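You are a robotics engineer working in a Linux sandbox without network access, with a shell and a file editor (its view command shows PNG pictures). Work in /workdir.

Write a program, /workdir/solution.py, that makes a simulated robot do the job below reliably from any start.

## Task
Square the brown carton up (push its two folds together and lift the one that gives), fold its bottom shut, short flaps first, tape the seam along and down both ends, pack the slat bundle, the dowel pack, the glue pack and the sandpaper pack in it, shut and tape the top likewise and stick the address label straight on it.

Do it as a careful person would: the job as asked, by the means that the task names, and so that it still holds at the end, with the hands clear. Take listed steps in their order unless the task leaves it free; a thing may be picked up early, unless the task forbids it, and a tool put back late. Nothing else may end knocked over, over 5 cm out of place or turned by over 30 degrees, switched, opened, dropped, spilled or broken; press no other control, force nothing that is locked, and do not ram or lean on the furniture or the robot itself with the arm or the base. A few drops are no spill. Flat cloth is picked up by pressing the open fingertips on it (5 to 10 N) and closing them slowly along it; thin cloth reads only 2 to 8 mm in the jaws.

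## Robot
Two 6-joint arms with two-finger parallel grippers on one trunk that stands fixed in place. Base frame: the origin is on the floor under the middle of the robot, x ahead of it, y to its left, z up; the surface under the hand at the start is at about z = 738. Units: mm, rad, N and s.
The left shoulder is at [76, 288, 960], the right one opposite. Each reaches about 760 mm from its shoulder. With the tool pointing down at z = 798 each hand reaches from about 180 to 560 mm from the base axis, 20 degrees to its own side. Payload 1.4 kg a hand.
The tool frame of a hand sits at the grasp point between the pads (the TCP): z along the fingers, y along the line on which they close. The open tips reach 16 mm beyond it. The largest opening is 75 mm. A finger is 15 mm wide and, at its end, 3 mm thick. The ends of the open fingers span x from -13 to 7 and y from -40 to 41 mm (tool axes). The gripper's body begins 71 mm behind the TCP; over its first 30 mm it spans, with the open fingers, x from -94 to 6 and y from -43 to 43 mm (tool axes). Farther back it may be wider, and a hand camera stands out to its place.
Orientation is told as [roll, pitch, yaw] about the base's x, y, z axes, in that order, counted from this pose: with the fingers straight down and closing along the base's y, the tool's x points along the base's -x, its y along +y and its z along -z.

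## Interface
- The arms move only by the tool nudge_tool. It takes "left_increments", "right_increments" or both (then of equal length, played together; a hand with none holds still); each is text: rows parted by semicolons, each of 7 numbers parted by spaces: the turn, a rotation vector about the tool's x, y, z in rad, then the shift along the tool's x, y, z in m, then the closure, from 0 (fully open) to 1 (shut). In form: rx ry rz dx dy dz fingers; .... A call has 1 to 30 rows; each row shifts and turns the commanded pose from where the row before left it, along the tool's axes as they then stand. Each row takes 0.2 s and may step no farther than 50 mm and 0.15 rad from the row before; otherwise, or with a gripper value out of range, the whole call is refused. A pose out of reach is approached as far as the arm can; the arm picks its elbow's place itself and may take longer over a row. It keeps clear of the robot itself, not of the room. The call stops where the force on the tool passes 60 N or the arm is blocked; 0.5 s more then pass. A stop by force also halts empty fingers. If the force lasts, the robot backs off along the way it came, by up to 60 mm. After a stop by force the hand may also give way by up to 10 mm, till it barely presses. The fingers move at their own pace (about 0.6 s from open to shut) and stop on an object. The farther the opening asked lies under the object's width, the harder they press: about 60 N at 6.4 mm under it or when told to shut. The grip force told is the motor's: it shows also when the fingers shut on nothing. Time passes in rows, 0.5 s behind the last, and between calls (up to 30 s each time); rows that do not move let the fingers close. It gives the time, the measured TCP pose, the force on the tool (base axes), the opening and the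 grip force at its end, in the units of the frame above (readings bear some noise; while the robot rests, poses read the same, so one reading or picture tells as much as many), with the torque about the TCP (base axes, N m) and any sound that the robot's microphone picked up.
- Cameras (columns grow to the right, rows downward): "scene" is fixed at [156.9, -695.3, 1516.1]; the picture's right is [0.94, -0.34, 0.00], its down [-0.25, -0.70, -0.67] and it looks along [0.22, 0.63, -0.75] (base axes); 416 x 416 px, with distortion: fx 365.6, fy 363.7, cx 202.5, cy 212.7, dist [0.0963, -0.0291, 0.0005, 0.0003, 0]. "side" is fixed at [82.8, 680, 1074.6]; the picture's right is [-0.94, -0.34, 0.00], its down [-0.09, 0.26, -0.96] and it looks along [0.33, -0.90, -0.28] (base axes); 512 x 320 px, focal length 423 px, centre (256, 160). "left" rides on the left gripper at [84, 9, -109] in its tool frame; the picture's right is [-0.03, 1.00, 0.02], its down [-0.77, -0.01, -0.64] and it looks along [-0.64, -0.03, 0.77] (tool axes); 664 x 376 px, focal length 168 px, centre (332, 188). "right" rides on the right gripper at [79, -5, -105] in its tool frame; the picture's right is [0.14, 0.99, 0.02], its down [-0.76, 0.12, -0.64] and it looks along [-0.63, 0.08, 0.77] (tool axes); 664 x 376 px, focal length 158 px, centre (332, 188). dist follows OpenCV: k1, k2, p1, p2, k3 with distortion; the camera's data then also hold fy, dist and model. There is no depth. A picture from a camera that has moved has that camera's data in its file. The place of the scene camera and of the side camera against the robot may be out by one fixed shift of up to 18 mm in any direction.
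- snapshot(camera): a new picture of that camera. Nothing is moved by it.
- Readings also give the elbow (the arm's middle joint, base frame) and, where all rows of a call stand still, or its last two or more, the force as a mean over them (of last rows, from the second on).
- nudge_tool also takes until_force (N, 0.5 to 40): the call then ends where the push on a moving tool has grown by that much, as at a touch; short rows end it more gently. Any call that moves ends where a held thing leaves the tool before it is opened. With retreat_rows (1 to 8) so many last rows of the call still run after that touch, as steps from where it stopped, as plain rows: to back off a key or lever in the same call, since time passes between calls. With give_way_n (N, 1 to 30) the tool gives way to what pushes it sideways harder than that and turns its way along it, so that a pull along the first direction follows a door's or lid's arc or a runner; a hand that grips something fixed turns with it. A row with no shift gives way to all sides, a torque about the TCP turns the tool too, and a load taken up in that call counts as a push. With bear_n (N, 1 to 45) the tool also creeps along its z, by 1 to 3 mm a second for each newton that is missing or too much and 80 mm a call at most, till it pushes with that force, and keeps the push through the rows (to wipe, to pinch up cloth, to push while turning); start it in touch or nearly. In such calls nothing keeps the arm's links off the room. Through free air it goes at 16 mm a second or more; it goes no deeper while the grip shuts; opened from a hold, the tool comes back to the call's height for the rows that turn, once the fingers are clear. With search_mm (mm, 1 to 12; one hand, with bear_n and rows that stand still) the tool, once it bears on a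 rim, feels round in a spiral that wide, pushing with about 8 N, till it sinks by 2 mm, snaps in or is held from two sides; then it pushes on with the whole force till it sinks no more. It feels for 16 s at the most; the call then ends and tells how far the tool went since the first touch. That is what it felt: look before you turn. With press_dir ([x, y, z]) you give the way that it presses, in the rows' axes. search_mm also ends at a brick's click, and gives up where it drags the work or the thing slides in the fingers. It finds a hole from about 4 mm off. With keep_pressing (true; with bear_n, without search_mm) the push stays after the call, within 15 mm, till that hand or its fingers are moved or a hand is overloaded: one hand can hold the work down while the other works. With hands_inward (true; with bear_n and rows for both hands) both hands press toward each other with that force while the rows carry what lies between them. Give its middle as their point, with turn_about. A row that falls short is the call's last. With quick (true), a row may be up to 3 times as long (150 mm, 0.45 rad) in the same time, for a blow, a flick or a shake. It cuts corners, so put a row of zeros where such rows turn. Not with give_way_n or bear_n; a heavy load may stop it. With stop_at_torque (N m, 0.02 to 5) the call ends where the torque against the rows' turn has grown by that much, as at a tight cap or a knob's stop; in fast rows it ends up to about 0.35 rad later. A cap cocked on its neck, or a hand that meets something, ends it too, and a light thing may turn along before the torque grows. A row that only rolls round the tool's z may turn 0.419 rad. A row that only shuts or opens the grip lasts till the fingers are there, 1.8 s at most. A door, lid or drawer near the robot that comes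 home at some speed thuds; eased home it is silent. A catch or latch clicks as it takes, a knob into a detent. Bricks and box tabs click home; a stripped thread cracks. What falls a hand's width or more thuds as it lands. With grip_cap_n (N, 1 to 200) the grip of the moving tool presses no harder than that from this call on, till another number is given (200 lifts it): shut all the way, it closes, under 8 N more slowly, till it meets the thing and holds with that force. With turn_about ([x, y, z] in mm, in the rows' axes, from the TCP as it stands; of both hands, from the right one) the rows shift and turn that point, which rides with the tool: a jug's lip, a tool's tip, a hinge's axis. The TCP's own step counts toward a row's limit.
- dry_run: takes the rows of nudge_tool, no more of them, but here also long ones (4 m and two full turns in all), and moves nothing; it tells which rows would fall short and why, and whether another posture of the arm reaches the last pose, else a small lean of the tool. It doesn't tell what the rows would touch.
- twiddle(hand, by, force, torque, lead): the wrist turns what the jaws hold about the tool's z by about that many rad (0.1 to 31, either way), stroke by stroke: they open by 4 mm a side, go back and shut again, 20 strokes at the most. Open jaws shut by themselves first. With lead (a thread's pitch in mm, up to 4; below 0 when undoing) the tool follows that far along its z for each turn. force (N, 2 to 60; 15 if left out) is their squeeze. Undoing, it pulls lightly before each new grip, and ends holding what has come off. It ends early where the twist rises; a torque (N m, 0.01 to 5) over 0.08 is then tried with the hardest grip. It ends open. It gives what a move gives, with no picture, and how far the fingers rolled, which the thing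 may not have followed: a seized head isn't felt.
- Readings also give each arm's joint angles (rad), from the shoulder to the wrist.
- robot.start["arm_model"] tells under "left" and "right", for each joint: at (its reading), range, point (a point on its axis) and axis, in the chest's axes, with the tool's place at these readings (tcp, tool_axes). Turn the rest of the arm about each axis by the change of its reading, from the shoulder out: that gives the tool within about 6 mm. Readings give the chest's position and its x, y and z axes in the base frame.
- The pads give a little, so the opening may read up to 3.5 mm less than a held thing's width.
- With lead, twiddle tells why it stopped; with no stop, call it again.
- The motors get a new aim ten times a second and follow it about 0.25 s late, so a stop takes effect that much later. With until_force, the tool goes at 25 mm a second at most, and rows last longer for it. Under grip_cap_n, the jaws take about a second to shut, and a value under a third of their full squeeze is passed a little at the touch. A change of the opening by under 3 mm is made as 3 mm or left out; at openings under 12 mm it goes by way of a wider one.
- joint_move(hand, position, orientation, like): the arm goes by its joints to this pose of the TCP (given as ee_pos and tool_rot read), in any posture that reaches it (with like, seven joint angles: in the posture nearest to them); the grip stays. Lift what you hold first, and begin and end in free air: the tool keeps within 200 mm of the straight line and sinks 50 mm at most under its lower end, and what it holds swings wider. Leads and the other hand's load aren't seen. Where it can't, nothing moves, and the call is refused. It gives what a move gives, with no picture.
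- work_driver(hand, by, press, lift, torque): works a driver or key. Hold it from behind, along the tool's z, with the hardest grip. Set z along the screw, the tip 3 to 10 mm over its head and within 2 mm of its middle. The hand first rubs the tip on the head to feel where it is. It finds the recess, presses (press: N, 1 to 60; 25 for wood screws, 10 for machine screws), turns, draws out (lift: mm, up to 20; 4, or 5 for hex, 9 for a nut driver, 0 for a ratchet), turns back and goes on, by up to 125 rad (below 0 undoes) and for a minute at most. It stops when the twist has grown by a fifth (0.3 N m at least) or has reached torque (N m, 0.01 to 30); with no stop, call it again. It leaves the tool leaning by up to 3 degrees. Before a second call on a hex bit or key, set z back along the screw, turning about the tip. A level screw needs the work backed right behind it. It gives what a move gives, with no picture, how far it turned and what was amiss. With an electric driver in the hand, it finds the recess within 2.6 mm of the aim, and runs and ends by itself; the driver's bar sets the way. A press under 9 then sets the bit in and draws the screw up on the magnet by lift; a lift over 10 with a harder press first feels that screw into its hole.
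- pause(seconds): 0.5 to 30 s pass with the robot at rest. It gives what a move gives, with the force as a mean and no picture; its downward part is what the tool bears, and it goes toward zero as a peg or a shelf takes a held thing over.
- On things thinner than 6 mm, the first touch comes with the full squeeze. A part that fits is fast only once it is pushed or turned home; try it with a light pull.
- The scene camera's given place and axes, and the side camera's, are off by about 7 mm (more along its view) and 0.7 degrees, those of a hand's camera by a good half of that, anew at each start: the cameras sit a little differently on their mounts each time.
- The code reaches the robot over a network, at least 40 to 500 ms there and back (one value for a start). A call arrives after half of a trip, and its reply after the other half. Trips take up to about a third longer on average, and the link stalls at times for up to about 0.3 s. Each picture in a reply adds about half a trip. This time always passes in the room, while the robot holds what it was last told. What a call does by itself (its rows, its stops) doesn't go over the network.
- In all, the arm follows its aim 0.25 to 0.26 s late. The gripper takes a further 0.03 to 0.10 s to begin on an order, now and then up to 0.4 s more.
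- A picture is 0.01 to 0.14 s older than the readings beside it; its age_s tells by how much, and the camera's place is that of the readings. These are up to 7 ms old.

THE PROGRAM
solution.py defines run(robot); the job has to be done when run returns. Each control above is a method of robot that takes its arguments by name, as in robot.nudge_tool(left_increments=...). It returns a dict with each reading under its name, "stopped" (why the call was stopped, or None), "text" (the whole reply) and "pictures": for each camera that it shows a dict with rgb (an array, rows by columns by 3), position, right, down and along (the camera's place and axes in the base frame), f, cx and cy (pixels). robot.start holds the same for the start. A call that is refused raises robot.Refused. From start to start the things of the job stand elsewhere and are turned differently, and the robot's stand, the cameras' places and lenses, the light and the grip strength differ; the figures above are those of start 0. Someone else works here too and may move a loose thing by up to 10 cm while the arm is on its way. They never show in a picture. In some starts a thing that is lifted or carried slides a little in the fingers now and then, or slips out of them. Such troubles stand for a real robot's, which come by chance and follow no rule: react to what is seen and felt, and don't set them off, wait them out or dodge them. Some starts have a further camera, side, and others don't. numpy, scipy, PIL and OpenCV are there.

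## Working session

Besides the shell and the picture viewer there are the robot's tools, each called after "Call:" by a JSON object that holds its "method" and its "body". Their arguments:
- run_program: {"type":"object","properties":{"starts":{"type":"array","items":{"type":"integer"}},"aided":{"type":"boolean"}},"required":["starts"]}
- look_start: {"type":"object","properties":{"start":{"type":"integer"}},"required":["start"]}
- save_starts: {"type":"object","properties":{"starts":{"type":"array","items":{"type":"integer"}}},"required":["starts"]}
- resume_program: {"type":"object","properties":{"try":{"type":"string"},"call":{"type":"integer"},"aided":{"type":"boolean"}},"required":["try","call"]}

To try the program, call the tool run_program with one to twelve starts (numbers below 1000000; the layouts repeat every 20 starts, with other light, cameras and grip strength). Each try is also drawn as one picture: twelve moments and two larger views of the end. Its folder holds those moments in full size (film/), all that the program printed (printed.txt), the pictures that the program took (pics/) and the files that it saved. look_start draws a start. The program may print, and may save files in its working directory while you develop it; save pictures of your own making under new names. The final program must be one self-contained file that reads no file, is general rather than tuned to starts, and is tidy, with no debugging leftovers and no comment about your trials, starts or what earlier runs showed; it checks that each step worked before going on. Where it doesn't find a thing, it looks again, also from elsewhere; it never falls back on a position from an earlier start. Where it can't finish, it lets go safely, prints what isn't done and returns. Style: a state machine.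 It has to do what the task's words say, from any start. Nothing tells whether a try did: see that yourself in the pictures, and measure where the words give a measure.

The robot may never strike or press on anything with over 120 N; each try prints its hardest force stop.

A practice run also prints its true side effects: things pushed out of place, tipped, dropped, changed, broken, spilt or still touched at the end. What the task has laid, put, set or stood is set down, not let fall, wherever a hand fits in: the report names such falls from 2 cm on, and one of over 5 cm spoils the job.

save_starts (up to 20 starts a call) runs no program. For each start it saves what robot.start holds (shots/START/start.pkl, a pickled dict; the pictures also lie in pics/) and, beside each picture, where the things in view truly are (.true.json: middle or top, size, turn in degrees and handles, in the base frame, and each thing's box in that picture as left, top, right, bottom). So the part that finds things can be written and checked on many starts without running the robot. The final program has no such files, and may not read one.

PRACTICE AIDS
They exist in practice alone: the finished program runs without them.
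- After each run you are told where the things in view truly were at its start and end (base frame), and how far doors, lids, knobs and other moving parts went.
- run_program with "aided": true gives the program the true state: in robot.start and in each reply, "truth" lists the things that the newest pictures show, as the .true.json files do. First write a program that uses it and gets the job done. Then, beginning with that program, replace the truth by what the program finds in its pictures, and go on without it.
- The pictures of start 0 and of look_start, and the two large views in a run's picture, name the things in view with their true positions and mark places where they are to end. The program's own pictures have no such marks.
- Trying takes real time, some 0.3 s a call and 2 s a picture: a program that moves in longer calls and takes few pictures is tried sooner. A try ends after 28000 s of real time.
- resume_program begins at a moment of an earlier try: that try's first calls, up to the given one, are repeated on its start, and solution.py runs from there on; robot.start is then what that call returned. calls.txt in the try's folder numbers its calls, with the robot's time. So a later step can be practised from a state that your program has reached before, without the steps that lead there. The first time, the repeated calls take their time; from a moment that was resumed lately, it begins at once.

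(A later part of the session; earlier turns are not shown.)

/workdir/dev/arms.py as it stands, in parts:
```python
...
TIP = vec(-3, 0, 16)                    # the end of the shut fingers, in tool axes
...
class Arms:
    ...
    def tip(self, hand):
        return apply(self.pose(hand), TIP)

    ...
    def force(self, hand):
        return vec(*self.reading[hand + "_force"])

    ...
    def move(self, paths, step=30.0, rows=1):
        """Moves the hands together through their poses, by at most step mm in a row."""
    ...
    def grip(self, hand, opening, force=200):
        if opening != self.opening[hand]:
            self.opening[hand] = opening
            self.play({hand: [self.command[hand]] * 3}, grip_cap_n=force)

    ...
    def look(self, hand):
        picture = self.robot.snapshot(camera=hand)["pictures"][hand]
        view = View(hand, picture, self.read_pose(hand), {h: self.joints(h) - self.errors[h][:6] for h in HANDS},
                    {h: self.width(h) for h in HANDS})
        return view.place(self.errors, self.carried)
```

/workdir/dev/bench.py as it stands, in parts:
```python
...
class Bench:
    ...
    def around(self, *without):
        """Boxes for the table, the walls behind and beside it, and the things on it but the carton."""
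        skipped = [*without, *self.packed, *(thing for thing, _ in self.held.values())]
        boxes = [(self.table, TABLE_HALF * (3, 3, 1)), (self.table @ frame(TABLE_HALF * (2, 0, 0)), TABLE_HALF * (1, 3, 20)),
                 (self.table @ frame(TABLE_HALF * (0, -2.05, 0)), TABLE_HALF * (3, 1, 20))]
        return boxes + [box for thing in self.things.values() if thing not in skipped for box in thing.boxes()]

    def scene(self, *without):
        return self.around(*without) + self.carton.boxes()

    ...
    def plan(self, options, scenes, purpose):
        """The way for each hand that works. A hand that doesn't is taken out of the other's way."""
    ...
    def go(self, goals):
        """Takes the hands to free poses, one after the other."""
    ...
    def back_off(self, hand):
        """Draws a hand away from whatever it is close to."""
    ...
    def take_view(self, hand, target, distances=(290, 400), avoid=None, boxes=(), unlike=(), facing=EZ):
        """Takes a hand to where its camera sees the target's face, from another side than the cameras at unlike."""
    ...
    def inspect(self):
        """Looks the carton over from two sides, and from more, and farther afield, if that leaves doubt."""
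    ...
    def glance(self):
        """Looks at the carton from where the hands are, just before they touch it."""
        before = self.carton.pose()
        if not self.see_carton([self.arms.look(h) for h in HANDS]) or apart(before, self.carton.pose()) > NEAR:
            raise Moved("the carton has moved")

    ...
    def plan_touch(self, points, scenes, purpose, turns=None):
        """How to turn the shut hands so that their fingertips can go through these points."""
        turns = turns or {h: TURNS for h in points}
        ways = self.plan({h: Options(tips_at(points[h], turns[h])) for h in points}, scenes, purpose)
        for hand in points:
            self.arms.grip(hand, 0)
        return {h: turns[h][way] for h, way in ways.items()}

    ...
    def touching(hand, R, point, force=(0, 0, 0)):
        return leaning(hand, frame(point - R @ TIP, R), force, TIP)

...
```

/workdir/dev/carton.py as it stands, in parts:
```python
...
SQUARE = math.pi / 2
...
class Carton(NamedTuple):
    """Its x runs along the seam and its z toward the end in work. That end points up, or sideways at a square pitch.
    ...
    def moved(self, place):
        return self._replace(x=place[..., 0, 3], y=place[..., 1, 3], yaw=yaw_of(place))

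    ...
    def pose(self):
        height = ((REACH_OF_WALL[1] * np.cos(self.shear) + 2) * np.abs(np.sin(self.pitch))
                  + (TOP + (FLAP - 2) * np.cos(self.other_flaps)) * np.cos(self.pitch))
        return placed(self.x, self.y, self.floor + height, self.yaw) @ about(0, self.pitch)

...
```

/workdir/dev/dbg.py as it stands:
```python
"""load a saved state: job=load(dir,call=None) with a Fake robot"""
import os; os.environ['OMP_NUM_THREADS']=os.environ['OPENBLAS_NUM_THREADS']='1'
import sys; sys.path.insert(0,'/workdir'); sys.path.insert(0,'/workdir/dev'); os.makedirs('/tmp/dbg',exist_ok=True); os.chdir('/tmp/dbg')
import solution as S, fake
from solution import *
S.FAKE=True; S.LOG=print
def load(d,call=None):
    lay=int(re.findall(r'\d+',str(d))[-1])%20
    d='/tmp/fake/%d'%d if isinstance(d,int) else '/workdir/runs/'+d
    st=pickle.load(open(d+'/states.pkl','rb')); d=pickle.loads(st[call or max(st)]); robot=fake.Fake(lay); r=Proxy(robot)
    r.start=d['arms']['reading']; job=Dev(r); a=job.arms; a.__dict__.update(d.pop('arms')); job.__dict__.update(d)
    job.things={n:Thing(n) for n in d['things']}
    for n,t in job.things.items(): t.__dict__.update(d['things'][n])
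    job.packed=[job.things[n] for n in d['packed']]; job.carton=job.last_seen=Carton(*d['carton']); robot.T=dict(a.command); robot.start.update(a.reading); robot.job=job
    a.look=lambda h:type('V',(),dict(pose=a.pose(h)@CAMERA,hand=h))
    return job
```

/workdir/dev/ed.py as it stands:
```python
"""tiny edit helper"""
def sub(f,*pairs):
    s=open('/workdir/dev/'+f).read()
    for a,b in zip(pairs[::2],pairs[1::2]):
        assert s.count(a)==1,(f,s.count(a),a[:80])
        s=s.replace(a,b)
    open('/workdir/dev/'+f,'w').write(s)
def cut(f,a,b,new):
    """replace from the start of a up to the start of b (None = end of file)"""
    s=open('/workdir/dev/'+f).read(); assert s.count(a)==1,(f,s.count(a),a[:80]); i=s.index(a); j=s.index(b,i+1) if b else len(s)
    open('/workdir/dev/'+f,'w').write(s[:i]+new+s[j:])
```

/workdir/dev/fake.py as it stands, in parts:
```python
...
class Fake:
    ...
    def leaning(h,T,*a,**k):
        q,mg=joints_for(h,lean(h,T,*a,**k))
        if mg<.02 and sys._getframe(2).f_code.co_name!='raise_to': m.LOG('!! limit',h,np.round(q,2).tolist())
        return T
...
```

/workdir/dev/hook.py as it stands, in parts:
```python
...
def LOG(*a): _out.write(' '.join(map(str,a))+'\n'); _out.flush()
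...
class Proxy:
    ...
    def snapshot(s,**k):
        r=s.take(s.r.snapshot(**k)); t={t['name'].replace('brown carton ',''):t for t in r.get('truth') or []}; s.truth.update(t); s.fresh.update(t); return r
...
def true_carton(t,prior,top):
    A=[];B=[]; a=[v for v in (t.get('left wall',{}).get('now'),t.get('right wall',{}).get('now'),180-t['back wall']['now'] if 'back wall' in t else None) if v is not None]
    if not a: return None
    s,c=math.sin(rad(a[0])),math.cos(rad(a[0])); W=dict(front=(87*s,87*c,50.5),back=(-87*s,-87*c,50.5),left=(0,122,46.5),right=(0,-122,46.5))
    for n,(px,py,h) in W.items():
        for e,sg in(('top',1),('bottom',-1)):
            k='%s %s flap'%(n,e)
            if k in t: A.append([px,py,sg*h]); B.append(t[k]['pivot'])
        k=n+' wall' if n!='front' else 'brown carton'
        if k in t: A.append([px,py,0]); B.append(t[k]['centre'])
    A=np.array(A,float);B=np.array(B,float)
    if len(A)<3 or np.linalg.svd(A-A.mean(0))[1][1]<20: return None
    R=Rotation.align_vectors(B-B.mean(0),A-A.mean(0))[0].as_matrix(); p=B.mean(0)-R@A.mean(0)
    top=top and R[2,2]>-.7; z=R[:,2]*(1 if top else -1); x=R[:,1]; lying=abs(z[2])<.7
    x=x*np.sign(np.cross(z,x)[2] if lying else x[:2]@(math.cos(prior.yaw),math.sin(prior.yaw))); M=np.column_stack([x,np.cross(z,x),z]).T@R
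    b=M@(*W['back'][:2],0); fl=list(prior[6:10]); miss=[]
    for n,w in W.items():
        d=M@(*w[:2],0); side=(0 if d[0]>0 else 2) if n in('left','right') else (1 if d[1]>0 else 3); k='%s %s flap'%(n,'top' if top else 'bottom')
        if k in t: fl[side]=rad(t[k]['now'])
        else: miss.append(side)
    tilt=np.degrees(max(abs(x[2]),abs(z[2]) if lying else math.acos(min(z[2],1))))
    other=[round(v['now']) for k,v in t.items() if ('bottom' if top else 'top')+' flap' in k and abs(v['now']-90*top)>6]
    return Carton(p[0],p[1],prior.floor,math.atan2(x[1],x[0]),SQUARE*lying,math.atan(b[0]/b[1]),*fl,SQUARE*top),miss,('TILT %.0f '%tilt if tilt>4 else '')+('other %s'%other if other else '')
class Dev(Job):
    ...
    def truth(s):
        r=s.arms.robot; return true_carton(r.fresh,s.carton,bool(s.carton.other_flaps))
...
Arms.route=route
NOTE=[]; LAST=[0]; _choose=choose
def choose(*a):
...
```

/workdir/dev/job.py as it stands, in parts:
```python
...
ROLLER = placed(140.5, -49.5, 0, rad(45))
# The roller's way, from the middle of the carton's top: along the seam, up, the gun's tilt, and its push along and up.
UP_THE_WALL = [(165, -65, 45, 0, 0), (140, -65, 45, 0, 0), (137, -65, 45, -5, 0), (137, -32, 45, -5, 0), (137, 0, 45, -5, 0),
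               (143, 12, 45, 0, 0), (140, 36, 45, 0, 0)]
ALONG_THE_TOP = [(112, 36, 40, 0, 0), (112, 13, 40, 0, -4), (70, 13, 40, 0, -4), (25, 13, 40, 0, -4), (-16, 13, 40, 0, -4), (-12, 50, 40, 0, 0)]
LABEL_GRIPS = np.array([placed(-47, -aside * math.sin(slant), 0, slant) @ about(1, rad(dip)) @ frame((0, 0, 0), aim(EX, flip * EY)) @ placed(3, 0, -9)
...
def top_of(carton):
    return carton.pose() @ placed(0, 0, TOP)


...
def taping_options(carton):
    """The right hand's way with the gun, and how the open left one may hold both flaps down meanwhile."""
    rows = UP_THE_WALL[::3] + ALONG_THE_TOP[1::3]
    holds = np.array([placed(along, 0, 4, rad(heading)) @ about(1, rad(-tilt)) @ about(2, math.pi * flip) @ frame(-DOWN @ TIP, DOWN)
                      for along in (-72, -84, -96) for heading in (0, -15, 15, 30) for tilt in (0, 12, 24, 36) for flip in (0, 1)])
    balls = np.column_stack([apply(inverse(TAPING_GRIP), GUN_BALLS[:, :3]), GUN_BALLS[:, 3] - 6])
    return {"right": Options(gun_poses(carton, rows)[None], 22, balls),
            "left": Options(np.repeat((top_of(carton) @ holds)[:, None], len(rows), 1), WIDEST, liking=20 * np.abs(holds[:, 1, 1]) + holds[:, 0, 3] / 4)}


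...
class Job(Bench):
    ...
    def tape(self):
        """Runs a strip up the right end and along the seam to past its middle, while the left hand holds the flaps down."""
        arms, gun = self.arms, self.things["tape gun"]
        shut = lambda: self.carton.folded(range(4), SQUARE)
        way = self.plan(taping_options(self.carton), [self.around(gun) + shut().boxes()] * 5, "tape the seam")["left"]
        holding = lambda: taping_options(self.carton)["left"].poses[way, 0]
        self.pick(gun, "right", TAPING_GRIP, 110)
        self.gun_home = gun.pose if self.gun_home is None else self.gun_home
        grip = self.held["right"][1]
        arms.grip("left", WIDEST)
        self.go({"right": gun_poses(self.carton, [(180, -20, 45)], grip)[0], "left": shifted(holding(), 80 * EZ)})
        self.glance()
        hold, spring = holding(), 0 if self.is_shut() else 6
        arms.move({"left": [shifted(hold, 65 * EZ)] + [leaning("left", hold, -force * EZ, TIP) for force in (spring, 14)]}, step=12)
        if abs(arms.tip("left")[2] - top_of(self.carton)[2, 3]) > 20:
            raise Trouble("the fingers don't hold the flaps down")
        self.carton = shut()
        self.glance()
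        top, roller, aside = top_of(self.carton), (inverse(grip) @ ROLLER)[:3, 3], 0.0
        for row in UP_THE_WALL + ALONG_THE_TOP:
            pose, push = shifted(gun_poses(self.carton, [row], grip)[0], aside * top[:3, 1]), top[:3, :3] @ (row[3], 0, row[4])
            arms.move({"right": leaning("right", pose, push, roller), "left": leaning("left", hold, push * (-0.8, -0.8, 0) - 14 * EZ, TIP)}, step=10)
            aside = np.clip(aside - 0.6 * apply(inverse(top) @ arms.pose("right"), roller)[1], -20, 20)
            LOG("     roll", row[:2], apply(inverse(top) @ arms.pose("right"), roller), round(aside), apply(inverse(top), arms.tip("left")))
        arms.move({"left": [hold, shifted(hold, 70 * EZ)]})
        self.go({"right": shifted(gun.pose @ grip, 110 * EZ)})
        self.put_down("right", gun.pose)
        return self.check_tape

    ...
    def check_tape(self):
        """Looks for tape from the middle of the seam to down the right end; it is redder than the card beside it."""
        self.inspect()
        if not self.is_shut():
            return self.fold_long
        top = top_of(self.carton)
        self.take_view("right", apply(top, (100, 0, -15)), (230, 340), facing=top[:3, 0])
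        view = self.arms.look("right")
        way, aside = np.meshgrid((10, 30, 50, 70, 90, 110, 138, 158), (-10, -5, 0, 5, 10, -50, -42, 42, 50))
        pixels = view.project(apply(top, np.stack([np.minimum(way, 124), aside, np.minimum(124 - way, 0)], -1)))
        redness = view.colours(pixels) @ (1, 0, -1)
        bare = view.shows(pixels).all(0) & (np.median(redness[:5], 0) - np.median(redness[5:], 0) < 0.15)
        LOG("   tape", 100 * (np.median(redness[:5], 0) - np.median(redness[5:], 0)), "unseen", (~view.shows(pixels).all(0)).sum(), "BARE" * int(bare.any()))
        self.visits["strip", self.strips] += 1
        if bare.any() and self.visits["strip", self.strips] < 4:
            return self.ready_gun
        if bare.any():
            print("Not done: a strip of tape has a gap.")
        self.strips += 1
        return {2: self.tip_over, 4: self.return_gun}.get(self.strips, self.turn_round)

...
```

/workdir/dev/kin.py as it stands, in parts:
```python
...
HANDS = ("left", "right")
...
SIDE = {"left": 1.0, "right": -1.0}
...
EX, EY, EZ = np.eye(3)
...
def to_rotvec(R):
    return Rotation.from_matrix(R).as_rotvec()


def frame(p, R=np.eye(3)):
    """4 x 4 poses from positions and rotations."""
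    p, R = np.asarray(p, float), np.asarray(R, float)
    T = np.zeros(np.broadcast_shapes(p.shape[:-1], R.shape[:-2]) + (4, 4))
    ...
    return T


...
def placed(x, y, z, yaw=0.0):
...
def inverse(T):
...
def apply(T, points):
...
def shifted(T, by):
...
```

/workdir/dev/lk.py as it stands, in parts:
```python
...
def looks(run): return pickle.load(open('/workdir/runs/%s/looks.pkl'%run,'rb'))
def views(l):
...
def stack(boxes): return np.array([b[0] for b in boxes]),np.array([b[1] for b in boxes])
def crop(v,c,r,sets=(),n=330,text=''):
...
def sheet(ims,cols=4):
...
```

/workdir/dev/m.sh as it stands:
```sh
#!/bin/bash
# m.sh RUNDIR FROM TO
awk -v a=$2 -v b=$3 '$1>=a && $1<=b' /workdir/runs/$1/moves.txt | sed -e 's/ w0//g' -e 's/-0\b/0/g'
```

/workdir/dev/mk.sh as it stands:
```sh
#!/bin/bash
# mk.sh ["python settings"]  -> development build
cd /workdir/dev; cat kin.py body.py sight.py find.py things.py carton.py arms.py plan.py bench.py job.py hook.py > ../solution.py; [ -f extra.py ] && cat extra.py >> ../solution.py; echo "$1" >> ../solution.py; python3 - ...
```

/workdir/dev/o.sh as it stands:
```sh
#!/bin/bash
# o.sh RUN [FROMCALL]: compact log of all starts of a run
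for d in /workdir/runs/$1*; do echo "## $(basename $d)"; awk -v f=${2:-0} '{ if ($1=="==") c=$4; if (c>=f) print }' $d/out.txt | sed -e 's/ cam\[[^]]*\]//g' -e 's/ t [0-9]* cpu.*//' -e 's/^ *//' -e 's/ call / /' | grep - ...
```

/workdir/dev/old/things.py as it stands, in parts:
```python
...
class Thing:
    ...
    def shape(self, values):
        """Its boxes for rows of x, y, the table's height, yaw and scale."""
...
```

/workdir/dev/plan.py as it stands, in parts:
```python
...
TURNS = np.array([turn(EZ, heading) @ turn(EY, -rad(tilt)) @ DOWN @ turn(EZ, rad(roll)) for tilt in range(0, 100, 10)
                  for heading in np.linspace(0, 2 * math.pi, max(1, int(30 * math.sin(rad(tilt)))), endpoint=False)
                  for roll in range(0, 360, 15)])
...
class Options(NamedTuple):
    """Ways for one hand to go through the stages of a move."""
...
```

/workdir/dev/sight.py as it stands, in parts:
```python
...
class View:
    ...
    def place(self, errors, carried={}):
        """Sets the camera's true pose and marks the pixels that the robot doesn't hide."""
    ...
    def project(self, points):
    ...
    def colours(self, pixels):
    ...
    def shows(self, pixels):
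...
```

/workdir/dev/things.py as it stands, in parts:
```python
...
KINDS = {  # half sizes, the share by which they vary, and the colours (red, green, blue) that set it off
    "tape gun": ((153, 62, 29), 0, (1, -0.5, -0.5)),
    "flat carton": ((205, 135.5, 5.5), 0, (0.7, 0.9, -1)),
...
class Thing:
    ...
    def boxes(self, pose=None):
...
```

```bash
cd /workdir/dev; grep -e 'plan tape' -e 'floor' ../runs/060_start46/out.txt | cut -c1-150 | sed -n '2,3p;7p;9p;11p'; grep -B1 'roll (165' ../runs/060_start46/out.txt | grep glance | cut -c1-40 | tr '\n' ' '; echo; for s in 40 45 51; do grep -B1 'roll (165' ../runs/060_start$s/out.txt | grep glance | cut -c15-32 | tr '\n' ' '; echo; done; grep -n '== tape' ../runs/060_start46/out.txt | awk '{printf "%s ",$4}'; ./m.sh 060_start46 1183 1206 | cut -c1-120
```

```text
   floor 731.5 C(414 -34 y-64 p90 s88|0 0 0 0) flat(360 100 y-85) work(380 -10 y-65)
   398 plan tape the seam 17 l az-66 tilt36 cam[-3 7 -6] r az24 tilt80 cam[-2 -1 -10]
   602 plan tape the seam 18 l az-66 tilt36 cam[-3 7 -6] r az24 tilt80 cam[-2 -1 -10]
   692 plan tape the seam 18 l az-65 tilt36 cam[-3 7 -6] r az25 tilt80 cam[-2 -1 -10]
   1134 plan tape the seam 18 l az-71 tilt36 cam[-3 8 -6] r az19 tilt80 cam[-2 -1 -10]
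   414 glance C(371 -23 y-66 p0 s1|90 89    458 glance C(370 -23 y-65 p0 s2|90 93    502 glance C(370 -24 y-65 p0 s2|90 90    546 glance C(371 -22 y-65 p0 s2|90 92    617 glance C(373 -16 y-66 p0 s2|90 93    662 glance C(368 -10 y-64 p0 s2|90 93    706 glance C(359 -5 y-64 p0 s2|90 94     1077 glance C(378 -22 y-65 p0 s-0|90     1148 glance C(400 -20 y-69 p0 s-0|90     1191 glance C(403 -24 y-70 p0 s-0|90     1252 glance C(395 -19 y-71 p0 s-0|90     1296 glance C(389 -16 y-70 p0 s-0|90  
C(381 -11 y-65 p0  C(379 -11 y-59 p0  C(374 -14 y-64 p0  C(375 -16 y-63 p0  
C(355 -7 y-68 p0 s C(356 23 y-69 p0 s C(344 10 y-66 p0 s C(362 21 y-71 p0 s 
C(372 -12 y-65 p0  C(378 -11 y-59 p0  C(389 -33 y-63 p0  C(396 -10 y-66 p0  
398 444 488 532 602 647 692 1063 1134 1178 1237 1282 1183 r [409 -381 8] e[1 -2 -2] F[-1 0 1] w22
1184 r [409 -384 112] e[1 -4 -7] F[-1 0 -5] w22
1185 l [381 51 180] e[4 2 -9] F[0 -1 0] w75 | r [409 -384 112] e[1 -5 -7] F[0 0 -5] w22
1186 r [495 -219 277] e[5 -8 1] F[0 -1 -5] w22
1189 l [381 44 111] e[52 -45 51] F[0 2 15] w75 | r [495 -219 277] e[5 -8 1] F[0 0 -5] w22
1192 l [381 44 111] e[52 -45 51] F[1 2 16] w75 | r [493 -206 236] e[3 -5 5] F[0 0 -3] w22
1193 l [381 44 111] e[52 -45 51] F[1 1 15] w75 | r [483 -184 232] e[5 -5 1] F[-1 -2 -4] w22
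1194 l [381 43 110] e[36 -24 40] F[1 6 16] w75 | r [479 -177 234] e[17 -32 7] F[2 -5 -3] w22
1195 l [381 43 110] e[36 -24 40] F[-1 4 16] w75 | r [477 -178 260] e[15 -33 0] F[1 -4 -5] w22
1196 l [381 43 110] e[36 -24 40] F[0 3 16] w75 | r [480 -171 302] e[16 -27 10] F[2 -3 -1] w22
1197 l [380 43 110] e[50 -46 50] F[1 1 16] w75 | r [479 -186 307] e[1 -4 -1] F[2 -1 -3] w22
1198 l [380 43 110] e[50 -46 50] F[1 1 16] w75 | r [481 -186 332] e[3 -7 0] F[0 0 -4] w22
1199 l [380 43 110] e[50 -46 50] F[2 2 15] w75 | r [465 -142 334] e[3 -6 0] F[0 0 -5] w22
1200 l [380 42 110] e[50 -46 50] F[0 1 15] w75 | r [462 -152 285] e[10 -11 14] F[0 0 -4] w22
1201 l [380 42 110] e[50 -46 50] F[1 2 17] w75 | r [462 -136 272] e[10 -38 1] F[1 -4 -4] w22
1202 l [377 47 109] e[47 -42 49] F[0 4 20] w75 | r [459 -113 268] e[14 -59 -4] F[3 -8 -6] w22
1203 l [372 53 109] e[42 -36 49] F[-1 4 22] w75 | r [449 -92 264] e[17 -76 -8] F[1 -11 -4] w22
1204 l [372 52 109] e[42 -36 49] F[-1 3 19] w75 | r [445 -20 348] e[4 -7 0] F[1 2 -4] w22
1205 l [380 47 170] e[3 0 -9] F[-2 0 -1] w75 | r [446 -20 347] e[4 -7 -1] F[0 0 -4] w22
1206 r [448 -363 144] e[40 17 26] F[-1 0 -4] w22
```

```bash
cd /workdir/dev; cat > /tmp/e.py <<'E'
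import sys; sys.path.insert(0,'/workdir/dev')
from ed import *
sub('things.py','(1, -0.5, -0.5)','(0.7, 0.4, -1.1)')
sub('job.py','''(137, -32, 45, -5, 0), (137, 0, 45, -5, 0),
               (143, 12, 45, 0, 0), (140, 36, 45, 0, 0)]
ALONG_THE_TOP = [(112, 36, 40, 0, 0), (112, 13, 40, 0, -4), (70, 13, 40, 0, -4), (25, 13, 40, 0, -4), (-16, 13, 40, 0, -4), (-12, 50, 40, 0, 0)]''',
'''(137, -32, 45, -5, 0), (137, -4, 45, -5, 0),
               (143, 8, 45, 0, 0), (140, 36, 45, 0, 0)]
ALONG_THE_TOP = [(106, 36, 40, 0, 0), (106, 11, 40, 0, 0), (106, 13, 40, 0, -4), (68, 13, 40, 0, -4), (25, 13, 40, 0, -4),
                 (-18, 13, 40, 0, -4), (-12, 50, 40, 0, 0)]''')
sub('job.py','ALONG_THE_TOP[1::3]','ALONG_THE_TOP[2::3]')
sub('job.py','''        top, roller, aside = top_of(self.carton), (inverse(grip) @ ROLLER)[:3, 3], 0.0
''','''        top, roller, trim = top_of(self.carton), (inverse(grip) @ ROLLER)[:3, 3], np.zeros(3)
''')
sub('job.py','aside * top[:3, 1]), top','top[:3, :3] @ trim), top')
sub('job.py','''            aside = np.clip(aside - 0.6 * apply(inverse(top) @ arms.pose("right"), roller)[1], -20, 20)
''','''            miss = apply(inverse(top) @ arms.pose("right"), roller) - (row[0], 0, row[1])
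            trim = np.clip((miss[0] if row[3] and row[1] < -20 else trim[0], trim[1] - 0.6 * miss[1], miss[2] if row[4] else trim[2]),
                           (-9, -20, -9), (6, 20, 6))
''')
sub('job.py','''round(aside), apply(inverse(top), arms.tip("left")))
''','''trim, apply(inverse(top), arms.tip("left")))
            if row[4] and miss[2] < -18:
                arms.move({"right": [shifted(arms.pose("right"), top[:3, :3] @ (12, 0, up)) for up in (0, 70)]}, step=10)
                break
''')
s=open('/workdir/dev/job.py').read()
a=s.index('        top = top_of(self.carton)\n        self.take_view("right", apply(top, (100'); b=s.index('        self.visits["strip", self.strips] += 1')
s=s[:a]+'''        top, eyes = top_of(self.carton), []
        way, aside = np.meshgrid((10, 30, 50, 70, 90, 110, 138, 158), (-10, -5, 0, 5, 10, -50, -42, 42, 50))
        seen = taped = np.zeros(way.shape[1], bool)
        while len(eyes) < 3 and not taped.all():
            self.take_view("right", apply(top, (100, 0, -15)), (230, 340), unlike=eyes, facing=top[:3, 0])
            view = self.arms.look("right")
            pixels = view.project(apply(top, np.stack([np.minimum(way, 124), aside, np.minimum(124 - way, 0)], -1)))
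            redness, shown = view.colours(pixels) @ (1, 0, -1), view.shows(pixels).all(0)
            seen, taped = seen | shown, taped | shown & (np.median(redness[:5], 0) - np.median(redness[5:], 0) > 0.18)
            eyes.append(view.pose[:3, 3])
            LOG("   tape", 100 * (np.median(redness[:5], 0) - np.median(redness[5:], 0)), "unseen", (~shown).sum(), apply(inverse(top), eyes[-1]), "BARE" * int((seen & ~taped).any()))
        bare = seen & ~taped
'''+s[b:]
open('/workdir/dev/job.py','w').write(s)
E
python3 /tmp/e.py; ./o.sh 060_start46 730 | awk '/== pack/{exit} {print}' | cut -c1-140; for s in 40 41 45 46 51; do c=$(grep -m1 'plan turn the carton over' ../runs/060_start$s/out.txt | awk '{print $1}'); echo "# $s"; ./m.sh 060_start$s $((c+5)) $((c+14)) | grep '|' | cut -c1-100 | tail -6 | head -4; done
```

```text
## 060_start46
== tip_over 732
732 plan turn the carton over 26 l az-86 tilt60 r az86 tilt60
750 inspect C(375 8 y-63 p0 s1|78 93 92 95) q0.52
== tip_over 750
750 plan turn the carton over 26 l az-86 tilt60 r az101 tilt60
766 inspect C(345 62 y-64 p0 s1|76 97 91 93) q0.51
== tip_over 766
766 plan turn the carton over 25 l az-86 tilt60 r az101 tilt60
781 inspect C(335 55 y-63 p90 s0|0 0 0 0) q0.10 !! FAILED !! true C(360 -23 y-77 p0 s2|96 90 91 89) 
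785 inspect C(335 55 y-63 p90 s0|0 0 0 0) q0.15 !! FAILED !! true C(361 -23 y-77 p0 s2|96 90 91 89) 
790 inspect C(335 55 y-63 p90 s0|0 0 0 0) q0.26 !! FAILED !! true C(360 -23 y-77 p0 s2|96 90 0 89) 
TROUBLE 790 tip_over the carton isn't found 25 inspect
peek 791 C(360 -23 y-77 p0 s2|96 90 0 89)  [420 358 260] [532 -214 189]
== recover 791
797 inspect C(358 -20 y-77 p0 s3|90 93 93 89) q0.54
== tip_over 797
797 plan turn the carton over 26 l az-82 tilt50 r az86 tilt60
812 inspect C(348 -22 y-78 p90 s0|0 0 0 0) q0.38 !! FAILED !! true C(360 -91 y-78 p90 s-2|1 1 0 0) 
816 inspect C(348 -22 y-78 p90 s0|0 0 0 0) q0.24 !! FAILED !! true C(360 -91 y-78 p90 s-2|1 1 0 0) 
820 inspect C(359 -88 y-78 p90 s-2|1 0 1 0) q0.34
== tip_over 820
== stand_up 820
820 plan move the carton 25 l az-51 tilt77
834 inspect C(377 -17 y-66 p0 s-2|0 -2 3 1) q0.61
== stand_up 834
# 40
493 l [265 68 126] e[-2 -2 1] F[-1 1 1] | r [407 -139 121] e[5 0 -4] F[2 -2 -1]
494 l [264 67 127] e[-19 1 -2] F[-4 6 0] | r [406 -138 121] e[19 -11 -2] F[4 -7 0]
495 l [291 83 200] e[-12 0 -11] F[-6 7 -1] | r [432 -122 200] e[18 -13 -7] F[5 -7 0]
496 l [293 83 141] e[-12 1 -6] F[-4 6 0] | r [434 -123 141] e[21 -14 0] F[4 -6 0]
# 41
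5 l [369 428 314] e[1 -1 -1] F[-1 0 0] | r [368 -427 315] e[0 1 1] F[0 0 0]
8 l [284 137 159] e[1 2 2] F[0 1 0] | r [285 -136 156] e[3 -1 -1] F[1 0 0]
11 l [455 381 146] e[-2 -2 0] F[1 1 0] | r [457 -379 147] e[0 4 0] F[2 -1 0]
14 l [504 170 171] e[1 2 2] F[1 1 0] | r [506 -169 169] e[2 0 0] F[0 0 0]
# 45
438 l [257 121 126] e[0 1 1] F[-1 2 0] | r [348 -113 124] e[0 -2 -1] F[1 -2 0]
439 l [255 120 125] e[-9 6 -9] F[-2 6 0] | r [349 -111 123] e[21 -17 -11] F[3 -6 -1]
440 l [281 130 203] e[-8 6 -13] F[-2 7 -1] | r [376 -102 202] e[20 -20 -15] F[3 -6 0]
441 l [284 131 144] e[-6 6 -7] F[-2 9 1] | r [377 -102 140] e[22 -20 -11] F[2 -8 0]
# 46
741 l [255 88 123] e[0 1 -2] F[0 -1 -1] | r [366 -141 129] e[1 -5 4] F[0 0 1]
742 l [258 86 123] e[-12 6 -12] F[-3 6 -1] | r [364 -139 128] e[22 -21 -5] F[4 -6 0]
743 l [285 100 198] e[-7 6 -18] F[-2 4 -1] | r [387 -126 207] e[18 -24 -9] F[2 -5 -1]
744 l [283 98 142] e[-11 5 -10] F[-3 6 1] | r [405 -117 177] e[37 -14 27] F[4 -7 6]
# 51
481 l [266 72 127] e[-3 2 2] F[-1 1 0] | r [396 -143 121] e[-1 -1 -4] F[1 0 -1]
482 l [266 71 127] e[-20 8 -9] F[-3 6 -1] | r [396 -142 121] e[13 -11 -2] F[3 -6 0]
483 l [293 88 201] e[-13 8 -15] F[-2 6 -1] | r [421 -126 200] e[10 -12 -6] F[3 -6 0]
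484 l [296 89 141] e[-13 10 -11] F[-4 6 0] | r [423 -125 144] e[14 -11 3] F[3 -6 0]
```

```bash
cd /workdir/dev; for c in 759 775 806; do ./m.sh 060_start46 $((c-1)) $((c+2)) | cut -c1-100; done; for s in 40 45 51; do grep -A2 -m1 'plan turn the carton over' ../runs/060_start$s/out.txt | tail -2| cut -c1-70; done; cat > /tmp/g.py <<'E'
import sys; sys.path.insert(0,'/workdir/dev')
from lk import *
L=looks('060_start46'); ims=[]
for c in (750,820):
    l=[l for l in L if l['call']==c and l['who']=='inspect'][0]; t=Carton(*l['truth'])
    for v in views(l): ims.append(crop(v,t.pose()[:3,3],220,[(t.boxes(),(0,255,0))],280,str(c)+v.hand))
sheet(ims,4)
E
python3 /tmp/g.py
```

```text
758 l [272 94 121] e[-13 8 -15] F[-3 5 0] | r [385 -129 128] e[14 -13 0] F[2 -6 0]
759 l [307 103 206] e[1 3 -10] F[1 0 -1] | r [398 -107 207] e[0 -8 -4] F[0 0 0]
760 l [308 91 193] e[0 -9 41] F[-1 5 11] | r [413 -101 196] e[16 -1 51] F[-1 -4 8]
761 l [307 90 193] e[11 -16 51] F[3 1 15] | r [417 -107 195] e[6 6 53] F[-1 0 7]
774 l [276 157 206] e[1 1 -10] F[0 -1 0] | r [369 -54 215] e[4 -8 -2] F[-1 0 0]
775 l [284 151 188] e[7 -6 37] F[-3 5 10] | r [372 -46 192] e[7 0 40] F[0 -3 7]
776 l [284 153 188] e[15 -9 46] F[0 0 10] | r [375 -48 193] e[-6 12 51] F[-2 2 8]
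777 l [258 187 139] e[2 -1 -3] F[0 0 1] | r [394 -75 193] e[0 12 51] F[-1 1 6]
805 l [317 84 212] e[2 1 -9] F[1 0 0] | r [352 -138 214] e[0 -8 -4] F[-1 1 -1]
806 l [321 75 179] e[4 -7 22] F[-2 4 8] | r [356 -132 180] e[5 -1 28] F[0 -3 7]
807 l [321 80 175] e[11 -17 33] F[0 1 8] | r [357 -134 181] e[-6 11 39] F[-2 2 7]
808 l [305 124 140] e[1 -2 -2] F[0 0 1] | r [370 -163 181] e[0 12 39] F[-1 2 7]
   491 glance C(381 -5 y-57 p0 s1|88 95 91 91) q0.72
   502 inspect C(370 -15 y-58 p90 s-0|1 -0 0 0) q0.73
   436 glance C(354 24 y-68 p0 s-0|84 91 91 90) q0.65
   447 inspect C(336 20 y-70 p90 s1|-1 2 1 0) q0.61
   479 glance C(380 -8 y-59 p0 s2|87 96 92 91) q0.58
   490 inspect C(370 -17 y-62 p90 s-2|0 1 -0 0) q0.80
```

View /workdir/pics/z.png

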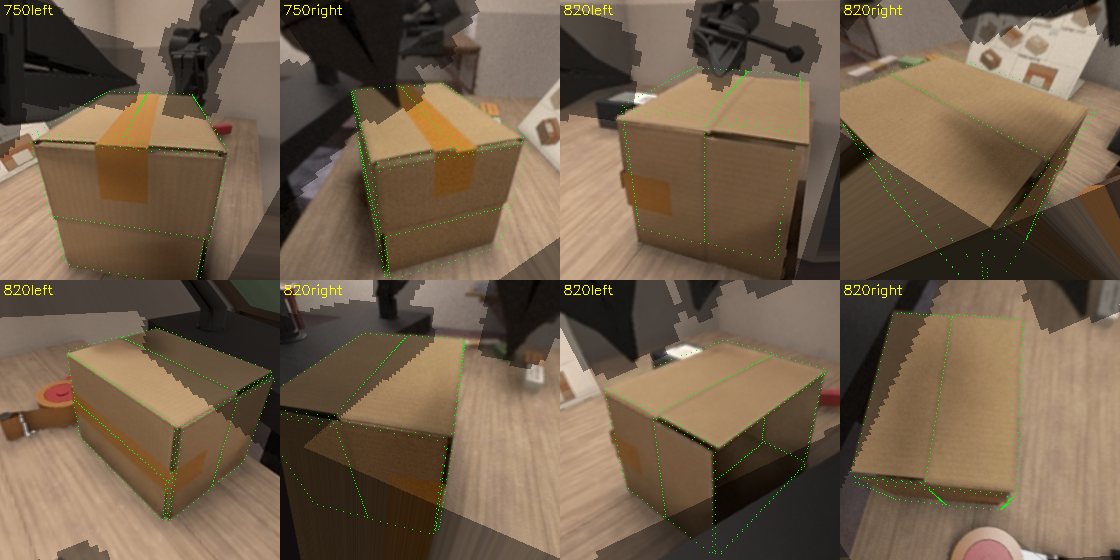

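```bash
cd /workdir/dev; cat plan.py; for s in 40 45 51 46; do grep -A1 'plan turn the carton over' ../runs/060_start$s/out.txt | grep -v '^--' | sed -e 's/plan turn the carton over//' | paste - - | cut -c1-120; done
```

```text
# ---------------------------------------------------------------- choosing how to hold the hands
TURNS = np.array([turn(EZ, heading) @ turn(EY, -rad(tilt)) @ DOWN @ turn(EZ, rad(roll)) for tilt in range(0, 100, 10)
                  for heading in np.linspace(0, 2 * math.pi, max(1, int(30 * math.sin(rad(tilt)))), endpoint=False)
                  for roll in range(0, 360, 15)])
AMPLE, ENOUGH = 25.0, 8.0               # ratings: hundredths of a rad from the joints' limits, or mm of room


class Options(NamedTuple):
    """Ways for one hand to go through the stages of a move."""
    poses: np.ndarray                   # (ways, stages, 4, 4)
    opening: float = 0.0
    carried: np.ndarray = NO_BALLS
    touching: int = 2                   # so many of a finger's balls, from its tip on, may touch table and carton
    liking: np.ndarray = 0.0


def tips_at(points, turns):
    """Tool poses that put the fingertips at each of the points, with each of the turns."""
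    return frame(np.asarray(points, float) - (turns @ TIP)[..., None, :], turns[..., None, :, :])


def rate(hand, options, scenes):
    """How much room each way leaves; scenes holds the boxes that stand about at each stage."""
    q, margin = joints_for(hand, options.poses)
    score = np.minimum(100 * margin.min(1), AMPLE)
    tips = [len(options.carried) + first + k for first in (0, len(FINGER_BALLS)) for k in range(options.touching)]
    for stage, boxes in enumerate(scenes):
        alive = np.flatnonzero(score > 0)
        if len(alive):
            balls = arm_balls(hand, q[alive, stage], options.opening, options.carried)
            gap = np.minimum(gap_to_boxes(np.delete(balls, tips, 1), boxes, 10.0),
                             gap_to_boxes(balls, [box for box in boxes if isinstance(box, Solid)], 10.0))
            score[alive] = np.min([score[alive], gap_to_self(hand, balls) / 2 + 6, 2 * gap + ENOUGH], 0)
    return score + (score >= ENOUGH) * (3 * np.minimum(margin.min(1), 0.6) + options.liking - np.min(options.liking))


def sweep(hand, options, ways):
    """The arm's balls in these ways: (stages, ways, balls, 4)."""
    return np.array([arm_balls(hand, q, options.opening, options.carried)
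                     for q in joints_for(hand, options.poses[ways])[0].swapaxes(0, 1)])


def choose(options, scenes):
    """The best way for each of one or two hands that work at once, and the rating of that choice."""
    scores = {h: rate(h, o, scenes) for h, o in options.items()}
    best = min(s.max() for s in scores.values()), {h: s.argmax() for h, s in scores.items()}
    if len(options) == 1 or best[0] < ENOUGH:
        return best
    rng, found = np.random.default_rng(0), []
    ways = {h: np.argsort(-s - 12 * rng.random(len(s)) * (s >= ENOUGH))[:min(150, (s >= ENOUGH).sum())] for h, s in scores.items()}
    balls = {h: sweep(h, options[h], ways[h]) for h in HANDS}
    for attempt in range(4):
        now = {h: rng.integers(len(ways[h])) if attempt else scores[h][ways[h]].argmax() for h in HANDS}
        for h in (HANDS * 2)[attempt % 2:][:3]:
            other = OTHER[h]
            gap = np.min([gap_between(a, b[now[other], None]) for a, b in zip(balls[h], balls[other])], 0) - 10
            own, others = scores[h][ways[h]], scores[other][ways[other][now[other]]]
            least = np.minimum(gap, np.minimum(own, others))
            merit = np.minimum(least, AMPLE) + 0.05 * np.minimum(gap, 50) + 0.2 * (own + others)
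            now[h] = merit.argmax()
        found.append((merit.max(), least[now[h]], {h: ways[h][now[h]] for h in HANDS}))
    return max(found, key=lambda f: f[0])[1:]


def viewpoints(target, distances, count=4000):
    """Tool poses from which the hand's camera sees a target past the fingers."""
    rng = np.random.default_rng(0)
    spread = lambda low, high: np.radians(rng.uniform(low, high, count))
    return (frame(target) @ about(2, spread(0, 360)) @ about(1, spread(115, 160)) @ placed(0, 0, -rng.uniform(*distances, count))
            @ about(2, spread(0, 360)) @ about(0, spread(-24, -14)) @ about(1, spread(-28, 28)) @ inverse(CAMERA))
   485  26 l az-90 tilt70 cam[-10 -1 2] r az90 tilt70 cam[-0 3 9]	   491 glance C(381 -5 y-57 p0 s1|88 95 91 91) q0.72
   429  26 l az-86 tilt60 cam[-8 -3 4] r az86 tilt60 cam[-3 -5 -8]	   436 glance C(354 24 y-68 p0 s-0|84 91 91 90) q0.65
   473  26 l az-86 tilt60 cam[-10 -2 2] r az90 tilt70 cam[-0 3 9]	   479 glance C(380 -8 y-59 p0 s2|87 96 92 91) q0.58
   732  26 l az-86 tilt60 cam[-10 -1 0] r az86 tilt60 cam[-0 -5 -9]	   739 glance C(359 -0 y-64 p0 s1|90 94 92 94) q0.69
   750  26 l az-86 tilt60 cam[-10 -1 0] r az101 tilt60 cam[2 5 8]	   755 glance C(376 8 y-62 p0 s1|87 97 92 98) q0.60
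   766  25 l az-86 tilt60 cam[-5 -5 7] r az101 tilt60 cam[-10 -2 -0]	   770 glance C(347 62 y-63 p0 s1|88 95 92 94) q0.5
   797  26 l az-82 tilt50 cam[-10 0 -2] r az86 tilt60 cam[-10 -1 -2]	   801 glance C(361 -19 y-78 p0 s2|90 95 93 93) q0.
```

```bash
cd /workdir/dev; sed -i 's/^    top=top and R\[2,2\]>-.7;/    RP[0]=frame(p,R); top=top and R[2,2]>-.7;/; s/^NOTE=\[\]; /NOTE=[]; RP=[0]; /' hook.py; cat > extra.py <<'E'
def tip_over(self):
    arms, carton = self.arms, self.carton; r=arms.robot
    if carton.other_flaps: return None
    V=VARIANTS[self.visits['tip_over']-1] if self.visits['tip_over']<=len(VARIANTS) else None
    if not V: return None
    a0,h0,h1,F=V['a'],V['h'],V['top'],V['F']
    steps = [(30, a0, h0), (0, a0, h0), (0, a0+30, h1), (0, a0+30, 87-a0), (30, a0+30, 87-a0)]
    point = lambda h, out, ahead, up: apply(self.carton.place(), (-SIDE[h] * (124 + out), ahead, up))
    lying = lambda c: Carton(0, 0, self.floor, 0, SQUARE, other_flaps=SQUARE).moved(c.place() @ placed(0, -14, 0))
    inward = {h: SIDE[h] * carton.place()[:3, 0] for h in HANDS}
    turns = self.plan_touch({h: [point(h, *step) for step in steps] for h in HANDS},
                            [self.around() + c.boxes() for c in [carton] * 3 + [lying(carton)] * 2],
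                            "turn the carton over", {h: TURNS[V['ok'](*(inward[h]@TURNS).T)] for h in HANDS})
    LOG('  n in tool',*[100*inward[h]@turns[h] for h in HANDS])
    poses = lambda step, force=0: {h: self.touching(h, turns[h], point(h, *step), force * inward[h]) for h in HANDS}
    self.go(poses(steps[0])); self.glance(); P0=self.carton.place()
    def state():
        r.snapshot(camera='scene'); self.truth(); return RP[0]
    K0=state()
    def log():
        D=inverse(P0)@state()@inverse(K0)@P0
        LOG('  ',r.n,'rot',np.degrees(to_rotvec(D[:3,:3])),*['%s F%s'%(apply(inverse(P0@D),arms.tip(h)),arms.force(h)@P0[:3,:3]) for h in HANDS])
    arms.move(poses(steps[1]),step=10); arms.move(poses(steps[1],F),step=8); log()
    for s in np.linspace(steps[1],steps[2],5)[1:]: arms.move(poses(s,F),step=4); log()
    for s in np.linspace(steps[2],steps[3],3)[1:]: arms.move(poses(s,F),step=5); log()
    arms.move(poses(steps[3]),step=8); arms.move(poses(steps[4]),step=10)
    r.snapshot(camera='scene'); t=true_carton(r.fresh,self.carton,True); self.carton=t[0]
    for h in HANDS: self.back_off(h)
    self.inspect()
    return self.tip_over
Dev.tip_over=tip_over
E
./mk.sh "RESUME=('/workdir/runs/060_start46',732,None); VARIANTS=[dict(a=-55,h=125,top=207,F=7,ok=lambda x,y,z:z>.76),dict(a=-55,h=125,top=207,F=7,ok=lambda x,y,z:(z>.76)&(abs(y)<.06))]"
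```

```text
(no output)
```

Call:
{"method": "resume_program", "body": {"try": "060_start46", "call": 732, "aided": true}}

```text
start 46: the program ran to its end; ended at 1563 s after 39 calls; force stops 0; side effects: none; picture: runs/061_start46/film.png
truly, at the start (base frame, mm): brown carton middle [379.0, 44.0, 732.0], turned -64.0 degrees; slat bundle middle [357.0, 212.0, 742.0], turned 23.0 degrees; brown carton inside top [339.0, 24.0, 819.0], turned -64.0 degrees; dowel pack middle [404.0, 449.0, 747.0], turned 153.0 degrees; glue pack middle [506.0, 299.0, 748.0], turned -84.0 degrees; sandpaper pack middle [604.0, 135.0, 743.0], turned 83.0 degrees; address label middle [661.0, -267.0, 805.0], turned -80.0 degrees; brown carton left bottom flap middle [283.0, 36.0, 739.0], turned to 0.0 degrees (shut 90.0, open 0.0); brown carton front bottom flap middle [295.0, 3.0, 732.0], turned to 0.0 degrees (shut 90.0, open 0.0); brown carton left wall middle [364.0, 75.0, 739.0], turned to 2.0 degrees (shut 90.0, open 0.0); brown carton back bottom flap middle [368.0, -150.0, 742.0], turned to 0.0 degrees (shut 90.0, open 0.0); brown carton back wall middle [453.0, -110.0, 742.0], turned to 178.0 degrees (shut 90.0, open 0.0); brown carton left top flap middle [445.0, 114.0, 739.0], turned to 0.0 degrees (shut 90.0, open 0.0); brown carton front top flap middle [464.0, 84.0, 732.0], turned to 0.0 degrees (shut 90.0, open 0.0); brown carton back top flap middle [537.0, -69.0, 742.0], turned to 0.0 degrees (shut 90.0, open 0.0); red tape gun middle [412.0, -320.0, 759.0], turned 8.0 degrees
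truly, at the end (base frame, mm): brown carton middle [457.0, 48.0, 867.0], turned 120.0 degrees; slat bundle middle [329.0, 527.0, 742.0], turned 29.0 degrees; brown carton inside top [382.0, 5.0, 911.0], turned 120.0 degrees; dowel pack middle [450.0, 473.0, 747.0], turned 120.0 degrees; glue pack middle [549.0, 300.0, 748.0], turned -90.0 degrees; sandpaper pack middle [551.0, 455.0, 743.0], turned 90.0 degrees; address label middle [661.0, -267.0, 805.0], turned -80.0 degrees; brown carton right bottom flap middle [341.0, 75.0, 913.0], turned to 91.4 degrees (shut 90.0, open 0.0); brown carton right wall middle [320.0, 113.0, 867.0], turned to 88.1 degrees (shut 90.0, open 0.0); brown carton left bottom flap middle [421.0, -61.0, 909.0], turned to 96.2 degrees (shut 90.0, open 0.0); brown carton front bottom flap middle [420.0, 27.0, 917.0], turned to 90.3 degrees (shut 90.0, open 0.0); brown carton left wall middle [441.0, -99.0, 867.0], turned to 88.1 degrees (shut 90.0, open 0.0); brown carton back bottom flap middle [341.0, -12.0, 918.0], turned to 88.7 degrees (shut 90.0, open 0.0); brown carton right top flap middle [320.0, 113.0, 777.0], turned to 0.0 degrees (shut 90.0, open 0.0); brown carton back wall middle [304.0, -33.0, 867.0], turned to 91.9 degrees (shut 90.0, open 0.0); brown carton left top flap middle [441.0, -98.0, 777.0], turned to 0.8 degrees (shut 90.0, open 0.0)
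truly, parts that move: brown carton left bottom flap turns from 90 (shut) to 0 (open) degrees: 0 at the start, 0 to 160.3 on the way, 96.2 at the end; brown carton front bottom flap turns from 90 (shut) to 0 (open) degrees: 0 at the start, -1.7 to 90.4 on the way, 90.3 at the end; brown carton left wall turns from 90 (shut) to 0 (open) degrees: 2 at the start, 2 to 135 on the way, 88.1 at the end; brown carton back bottom flap turns from 90 (shut) to 0 (open) degrees: 0 at the start, -19.2 to 88.7 on the way, 88.7 at the end; brown carton back wall turns from 90 (shut) to 0 (open) degrees: 178 at the start, 45 to 178 on the way, 91.9 at the end; brown carton left top flap turns from 90 (shut) to 0 (open) degrees: 0 at the start, 0 to 0.9 on the way, 0.8 at the end; brown carton front top flap turns from 90 (shut) to 0 (open) degrees: 0 at the start, -0.3 to 2.1 on the way, 0.1 at the end; brown carton back top flap turns from 90 (shut) to 0 (open) degrees: 0 at the start, -0.5 to 3.4 on the way, -0.4 at the end
tip over: there is no room to turn the carton over
```

```bash
cd /workdir/dev; sed -e 's/-0\b/0/g' ../runs/061_start46/out.txt | cut -c1-130
```

```text
== tip_over call 732 t 0 cpu 1
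   732 plan turn the carton over 26 l az-86 tilt60 cam[-10 -1 0] r az86 tilt60 cam[0 -5 -9]
  n in tool [-37 -47 81] [-44 48 76]
   739 glance C(360 -1 y-64 p0 s0|90 93 92 94) q0.84
   743 rot [0 0 0] [-123 -54 123] F[-6 1 0] [126 -57 128] F[6 0 0]
   745 rot [0 0 0] [-122 -47 141] F[-6 1 -1] [127 -52 147] F[6 -1 -1]
   747 rot [0 0 0] [-122 -41 160] F[-6 0 -2] [127 -47 167] F[8 1 -1]
   749 rot [0 -3 0] [-122 -36 180] F[-5 -1 0] [127 -43 177] F[5 0 -1]
   751 rot [-10 -3 0] [-122 -36 179] F[-4 0 0] [126 -42 178] F[5 1 0]
   753 rot [0 -2 1] [-121 -37 181] F[-8 0 2] [126 -43 178] F[8 0 0]
   755 rot [0 0 4] [-122 -40 143] F[-6 0 0] [126 -42 179] F[6 1 6]
   764 inspect C(376 12 y-61 p0 s1|96 94 92 94) q0.71
== tip_over call 764 t 1554 cpu 4
TROUBLE 764 tip_over there is no room to turn the carton over 7 plan_touch>plan>plan
     peek 765 C(380 7 y-60 p0 s2|96 90 91 89)  [303 169 288] [426 -146 307]
== recover call 765 t 1554 cpu 4
   771 inspect C(376 10 y-61 p0 s1|96 96 91 93) q0.66
== tip_over call 771 t 1563 cpu 6
DONE
```

```bash
cd /workdir/dev; cat > extra.py <<'E'
def tip_over(self):
    arms, carton = self.arms, self.carton; r=arms.robot
    if carton.other_flaps: return None
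    V=VARIANTS[self.visits['tip_over']-1] if self.visits['tip_over']<=len(VARIANTS) else None
    if not V: return None
    a0,h0,F,W=V['a'],V['h'],V['F'],V.get('w',0)
    steps = [(30, a0, h0), (0, a0, h0)]+[(0,*s) for s in V['way']]+[(30,*V['way'][-1])]
    point = lambda h, out, ahead, up: apply(self.carton.place(), (-SIDE[h] * (124 + out), ahead, up))
    inward = {h: SIDE[h] * carton.place()[:3, 0] for h in HANDS}
    TT={h: TURNS[V['ok'](*(inward[h]@TURNS).T,TURNS[:,2,1])] for h in HANDS}
    tip=lambda R: TIP-(W/2)*np.sign(R[...,2,1,None])*EY
    opts={h:Options(frame(np.array([point(h,*s) for s in steps[:3]])-np.einsum('nab,nb->na',TT[h],tip(TT[h]))[:,None],TT[h][:,None]),W,touching=3) for h in HANDS}
    ways=self.plan(opts,[self.scene()]*2+[self.around()],'tip'); turns={h:TT[h][ways[h]] for h in HANDS}
    for h in HANDS: arms.grip(h,W)
    LOG('  F',F,'W',W,'n in tool',*[100*inward[h]@turns[h] for h in HANDS])
    poses = lambda step, force=0: {h: leaning(h, frame(point(h,*step)-turns[h]@tip(turns[h]),turns[h]), force * inward[h],tip(turns[h])) for h in HANDS}
    self.go(poses(steps[0])); self.glance(); P0=self.carton.place()
    if FAKE: return self.tip_over
    def state():
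        r.snapshot(camera='scene'); self.truth(); return RP[0]
    K0=state()
    def log():
        D=inverse(P0)@state()@inverse(K0)@P0
        LOG('  ',r.n,'rot',np.degrees(to_rotvec(D[:3,:3])),*['%s F%s'%(apply(inverse(P0@D)@arms.pose(h),tip(turns[h])),arms.force(h)@P0[:3,:3]) for h in HANDS])
    arms.move(poses(steps[1]),step=10); arms.move(poses(steps[1],F),step=8); log()
    for s in steps[2:-1]: arms.move(poses(s,F),step=V.get('step',4)); log()
    arms.move(poses(steps[-2]),step=8); arms.move(poses(steps[-1]),step=10)
    r.snapshot(camera='scene'); t=true_carton(r.fresh,self.carton,True); self.carton=t[0]
    return self.tip_over
Dev.tip_over=tip_over
E
cat > /tmp/v.txt <<'E'
RESUME=('/workdir/runs/060_start46',732,None)
VARIANTS=[dict(a=-55,h=125,way=[(-35,155),(-55,122)],F=12,ok=lambda x,y,z,u:z>.76),
dict(a=-55,h=125,way=[(-35,155),(-55,122)],F=7,ok=lambda x,y,z,u:(z>.55)&(abs(y)<.12)),
dict(a=-60,h=157,way=[(-30,184),(-60,154)],F=4,w=75,ok=lambda x,y,z,u:(z>.55)&(abs(u)>.75)&(u*y>.3))]
E
./mk.sh "$(cat /tmp/v.txt)"; python3 fake.py 6; grep -v == /tmp/fake/6/out.txt | cut -c1-120
```

```text
6 == tip_over call 743 t 1510 cpu 1 lim 0 DONE
   732 plan tip 26 l az-86 tilt60 cam[-10 -1 0] r az101 tilt60 cam[2 5 8]
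  F 12 W 0 n in tool [-37 -47 81] [40 -36 84]
   736 plan tip 13 l az-112 tilt80 cam[9 -4 3] r az98 tilt50 cam[-6 5 7]
  F 7 W 0 n in tool [73 -7 67] [68 6 73]
   739 plan tip 26 l az-86 tilt60 cam[-10 -2 2] r az82 tilt50 cam[-10 1 -0]
  F 4 W 75 n in tool [-23 -54 81] [55 54 64]
DONE
```

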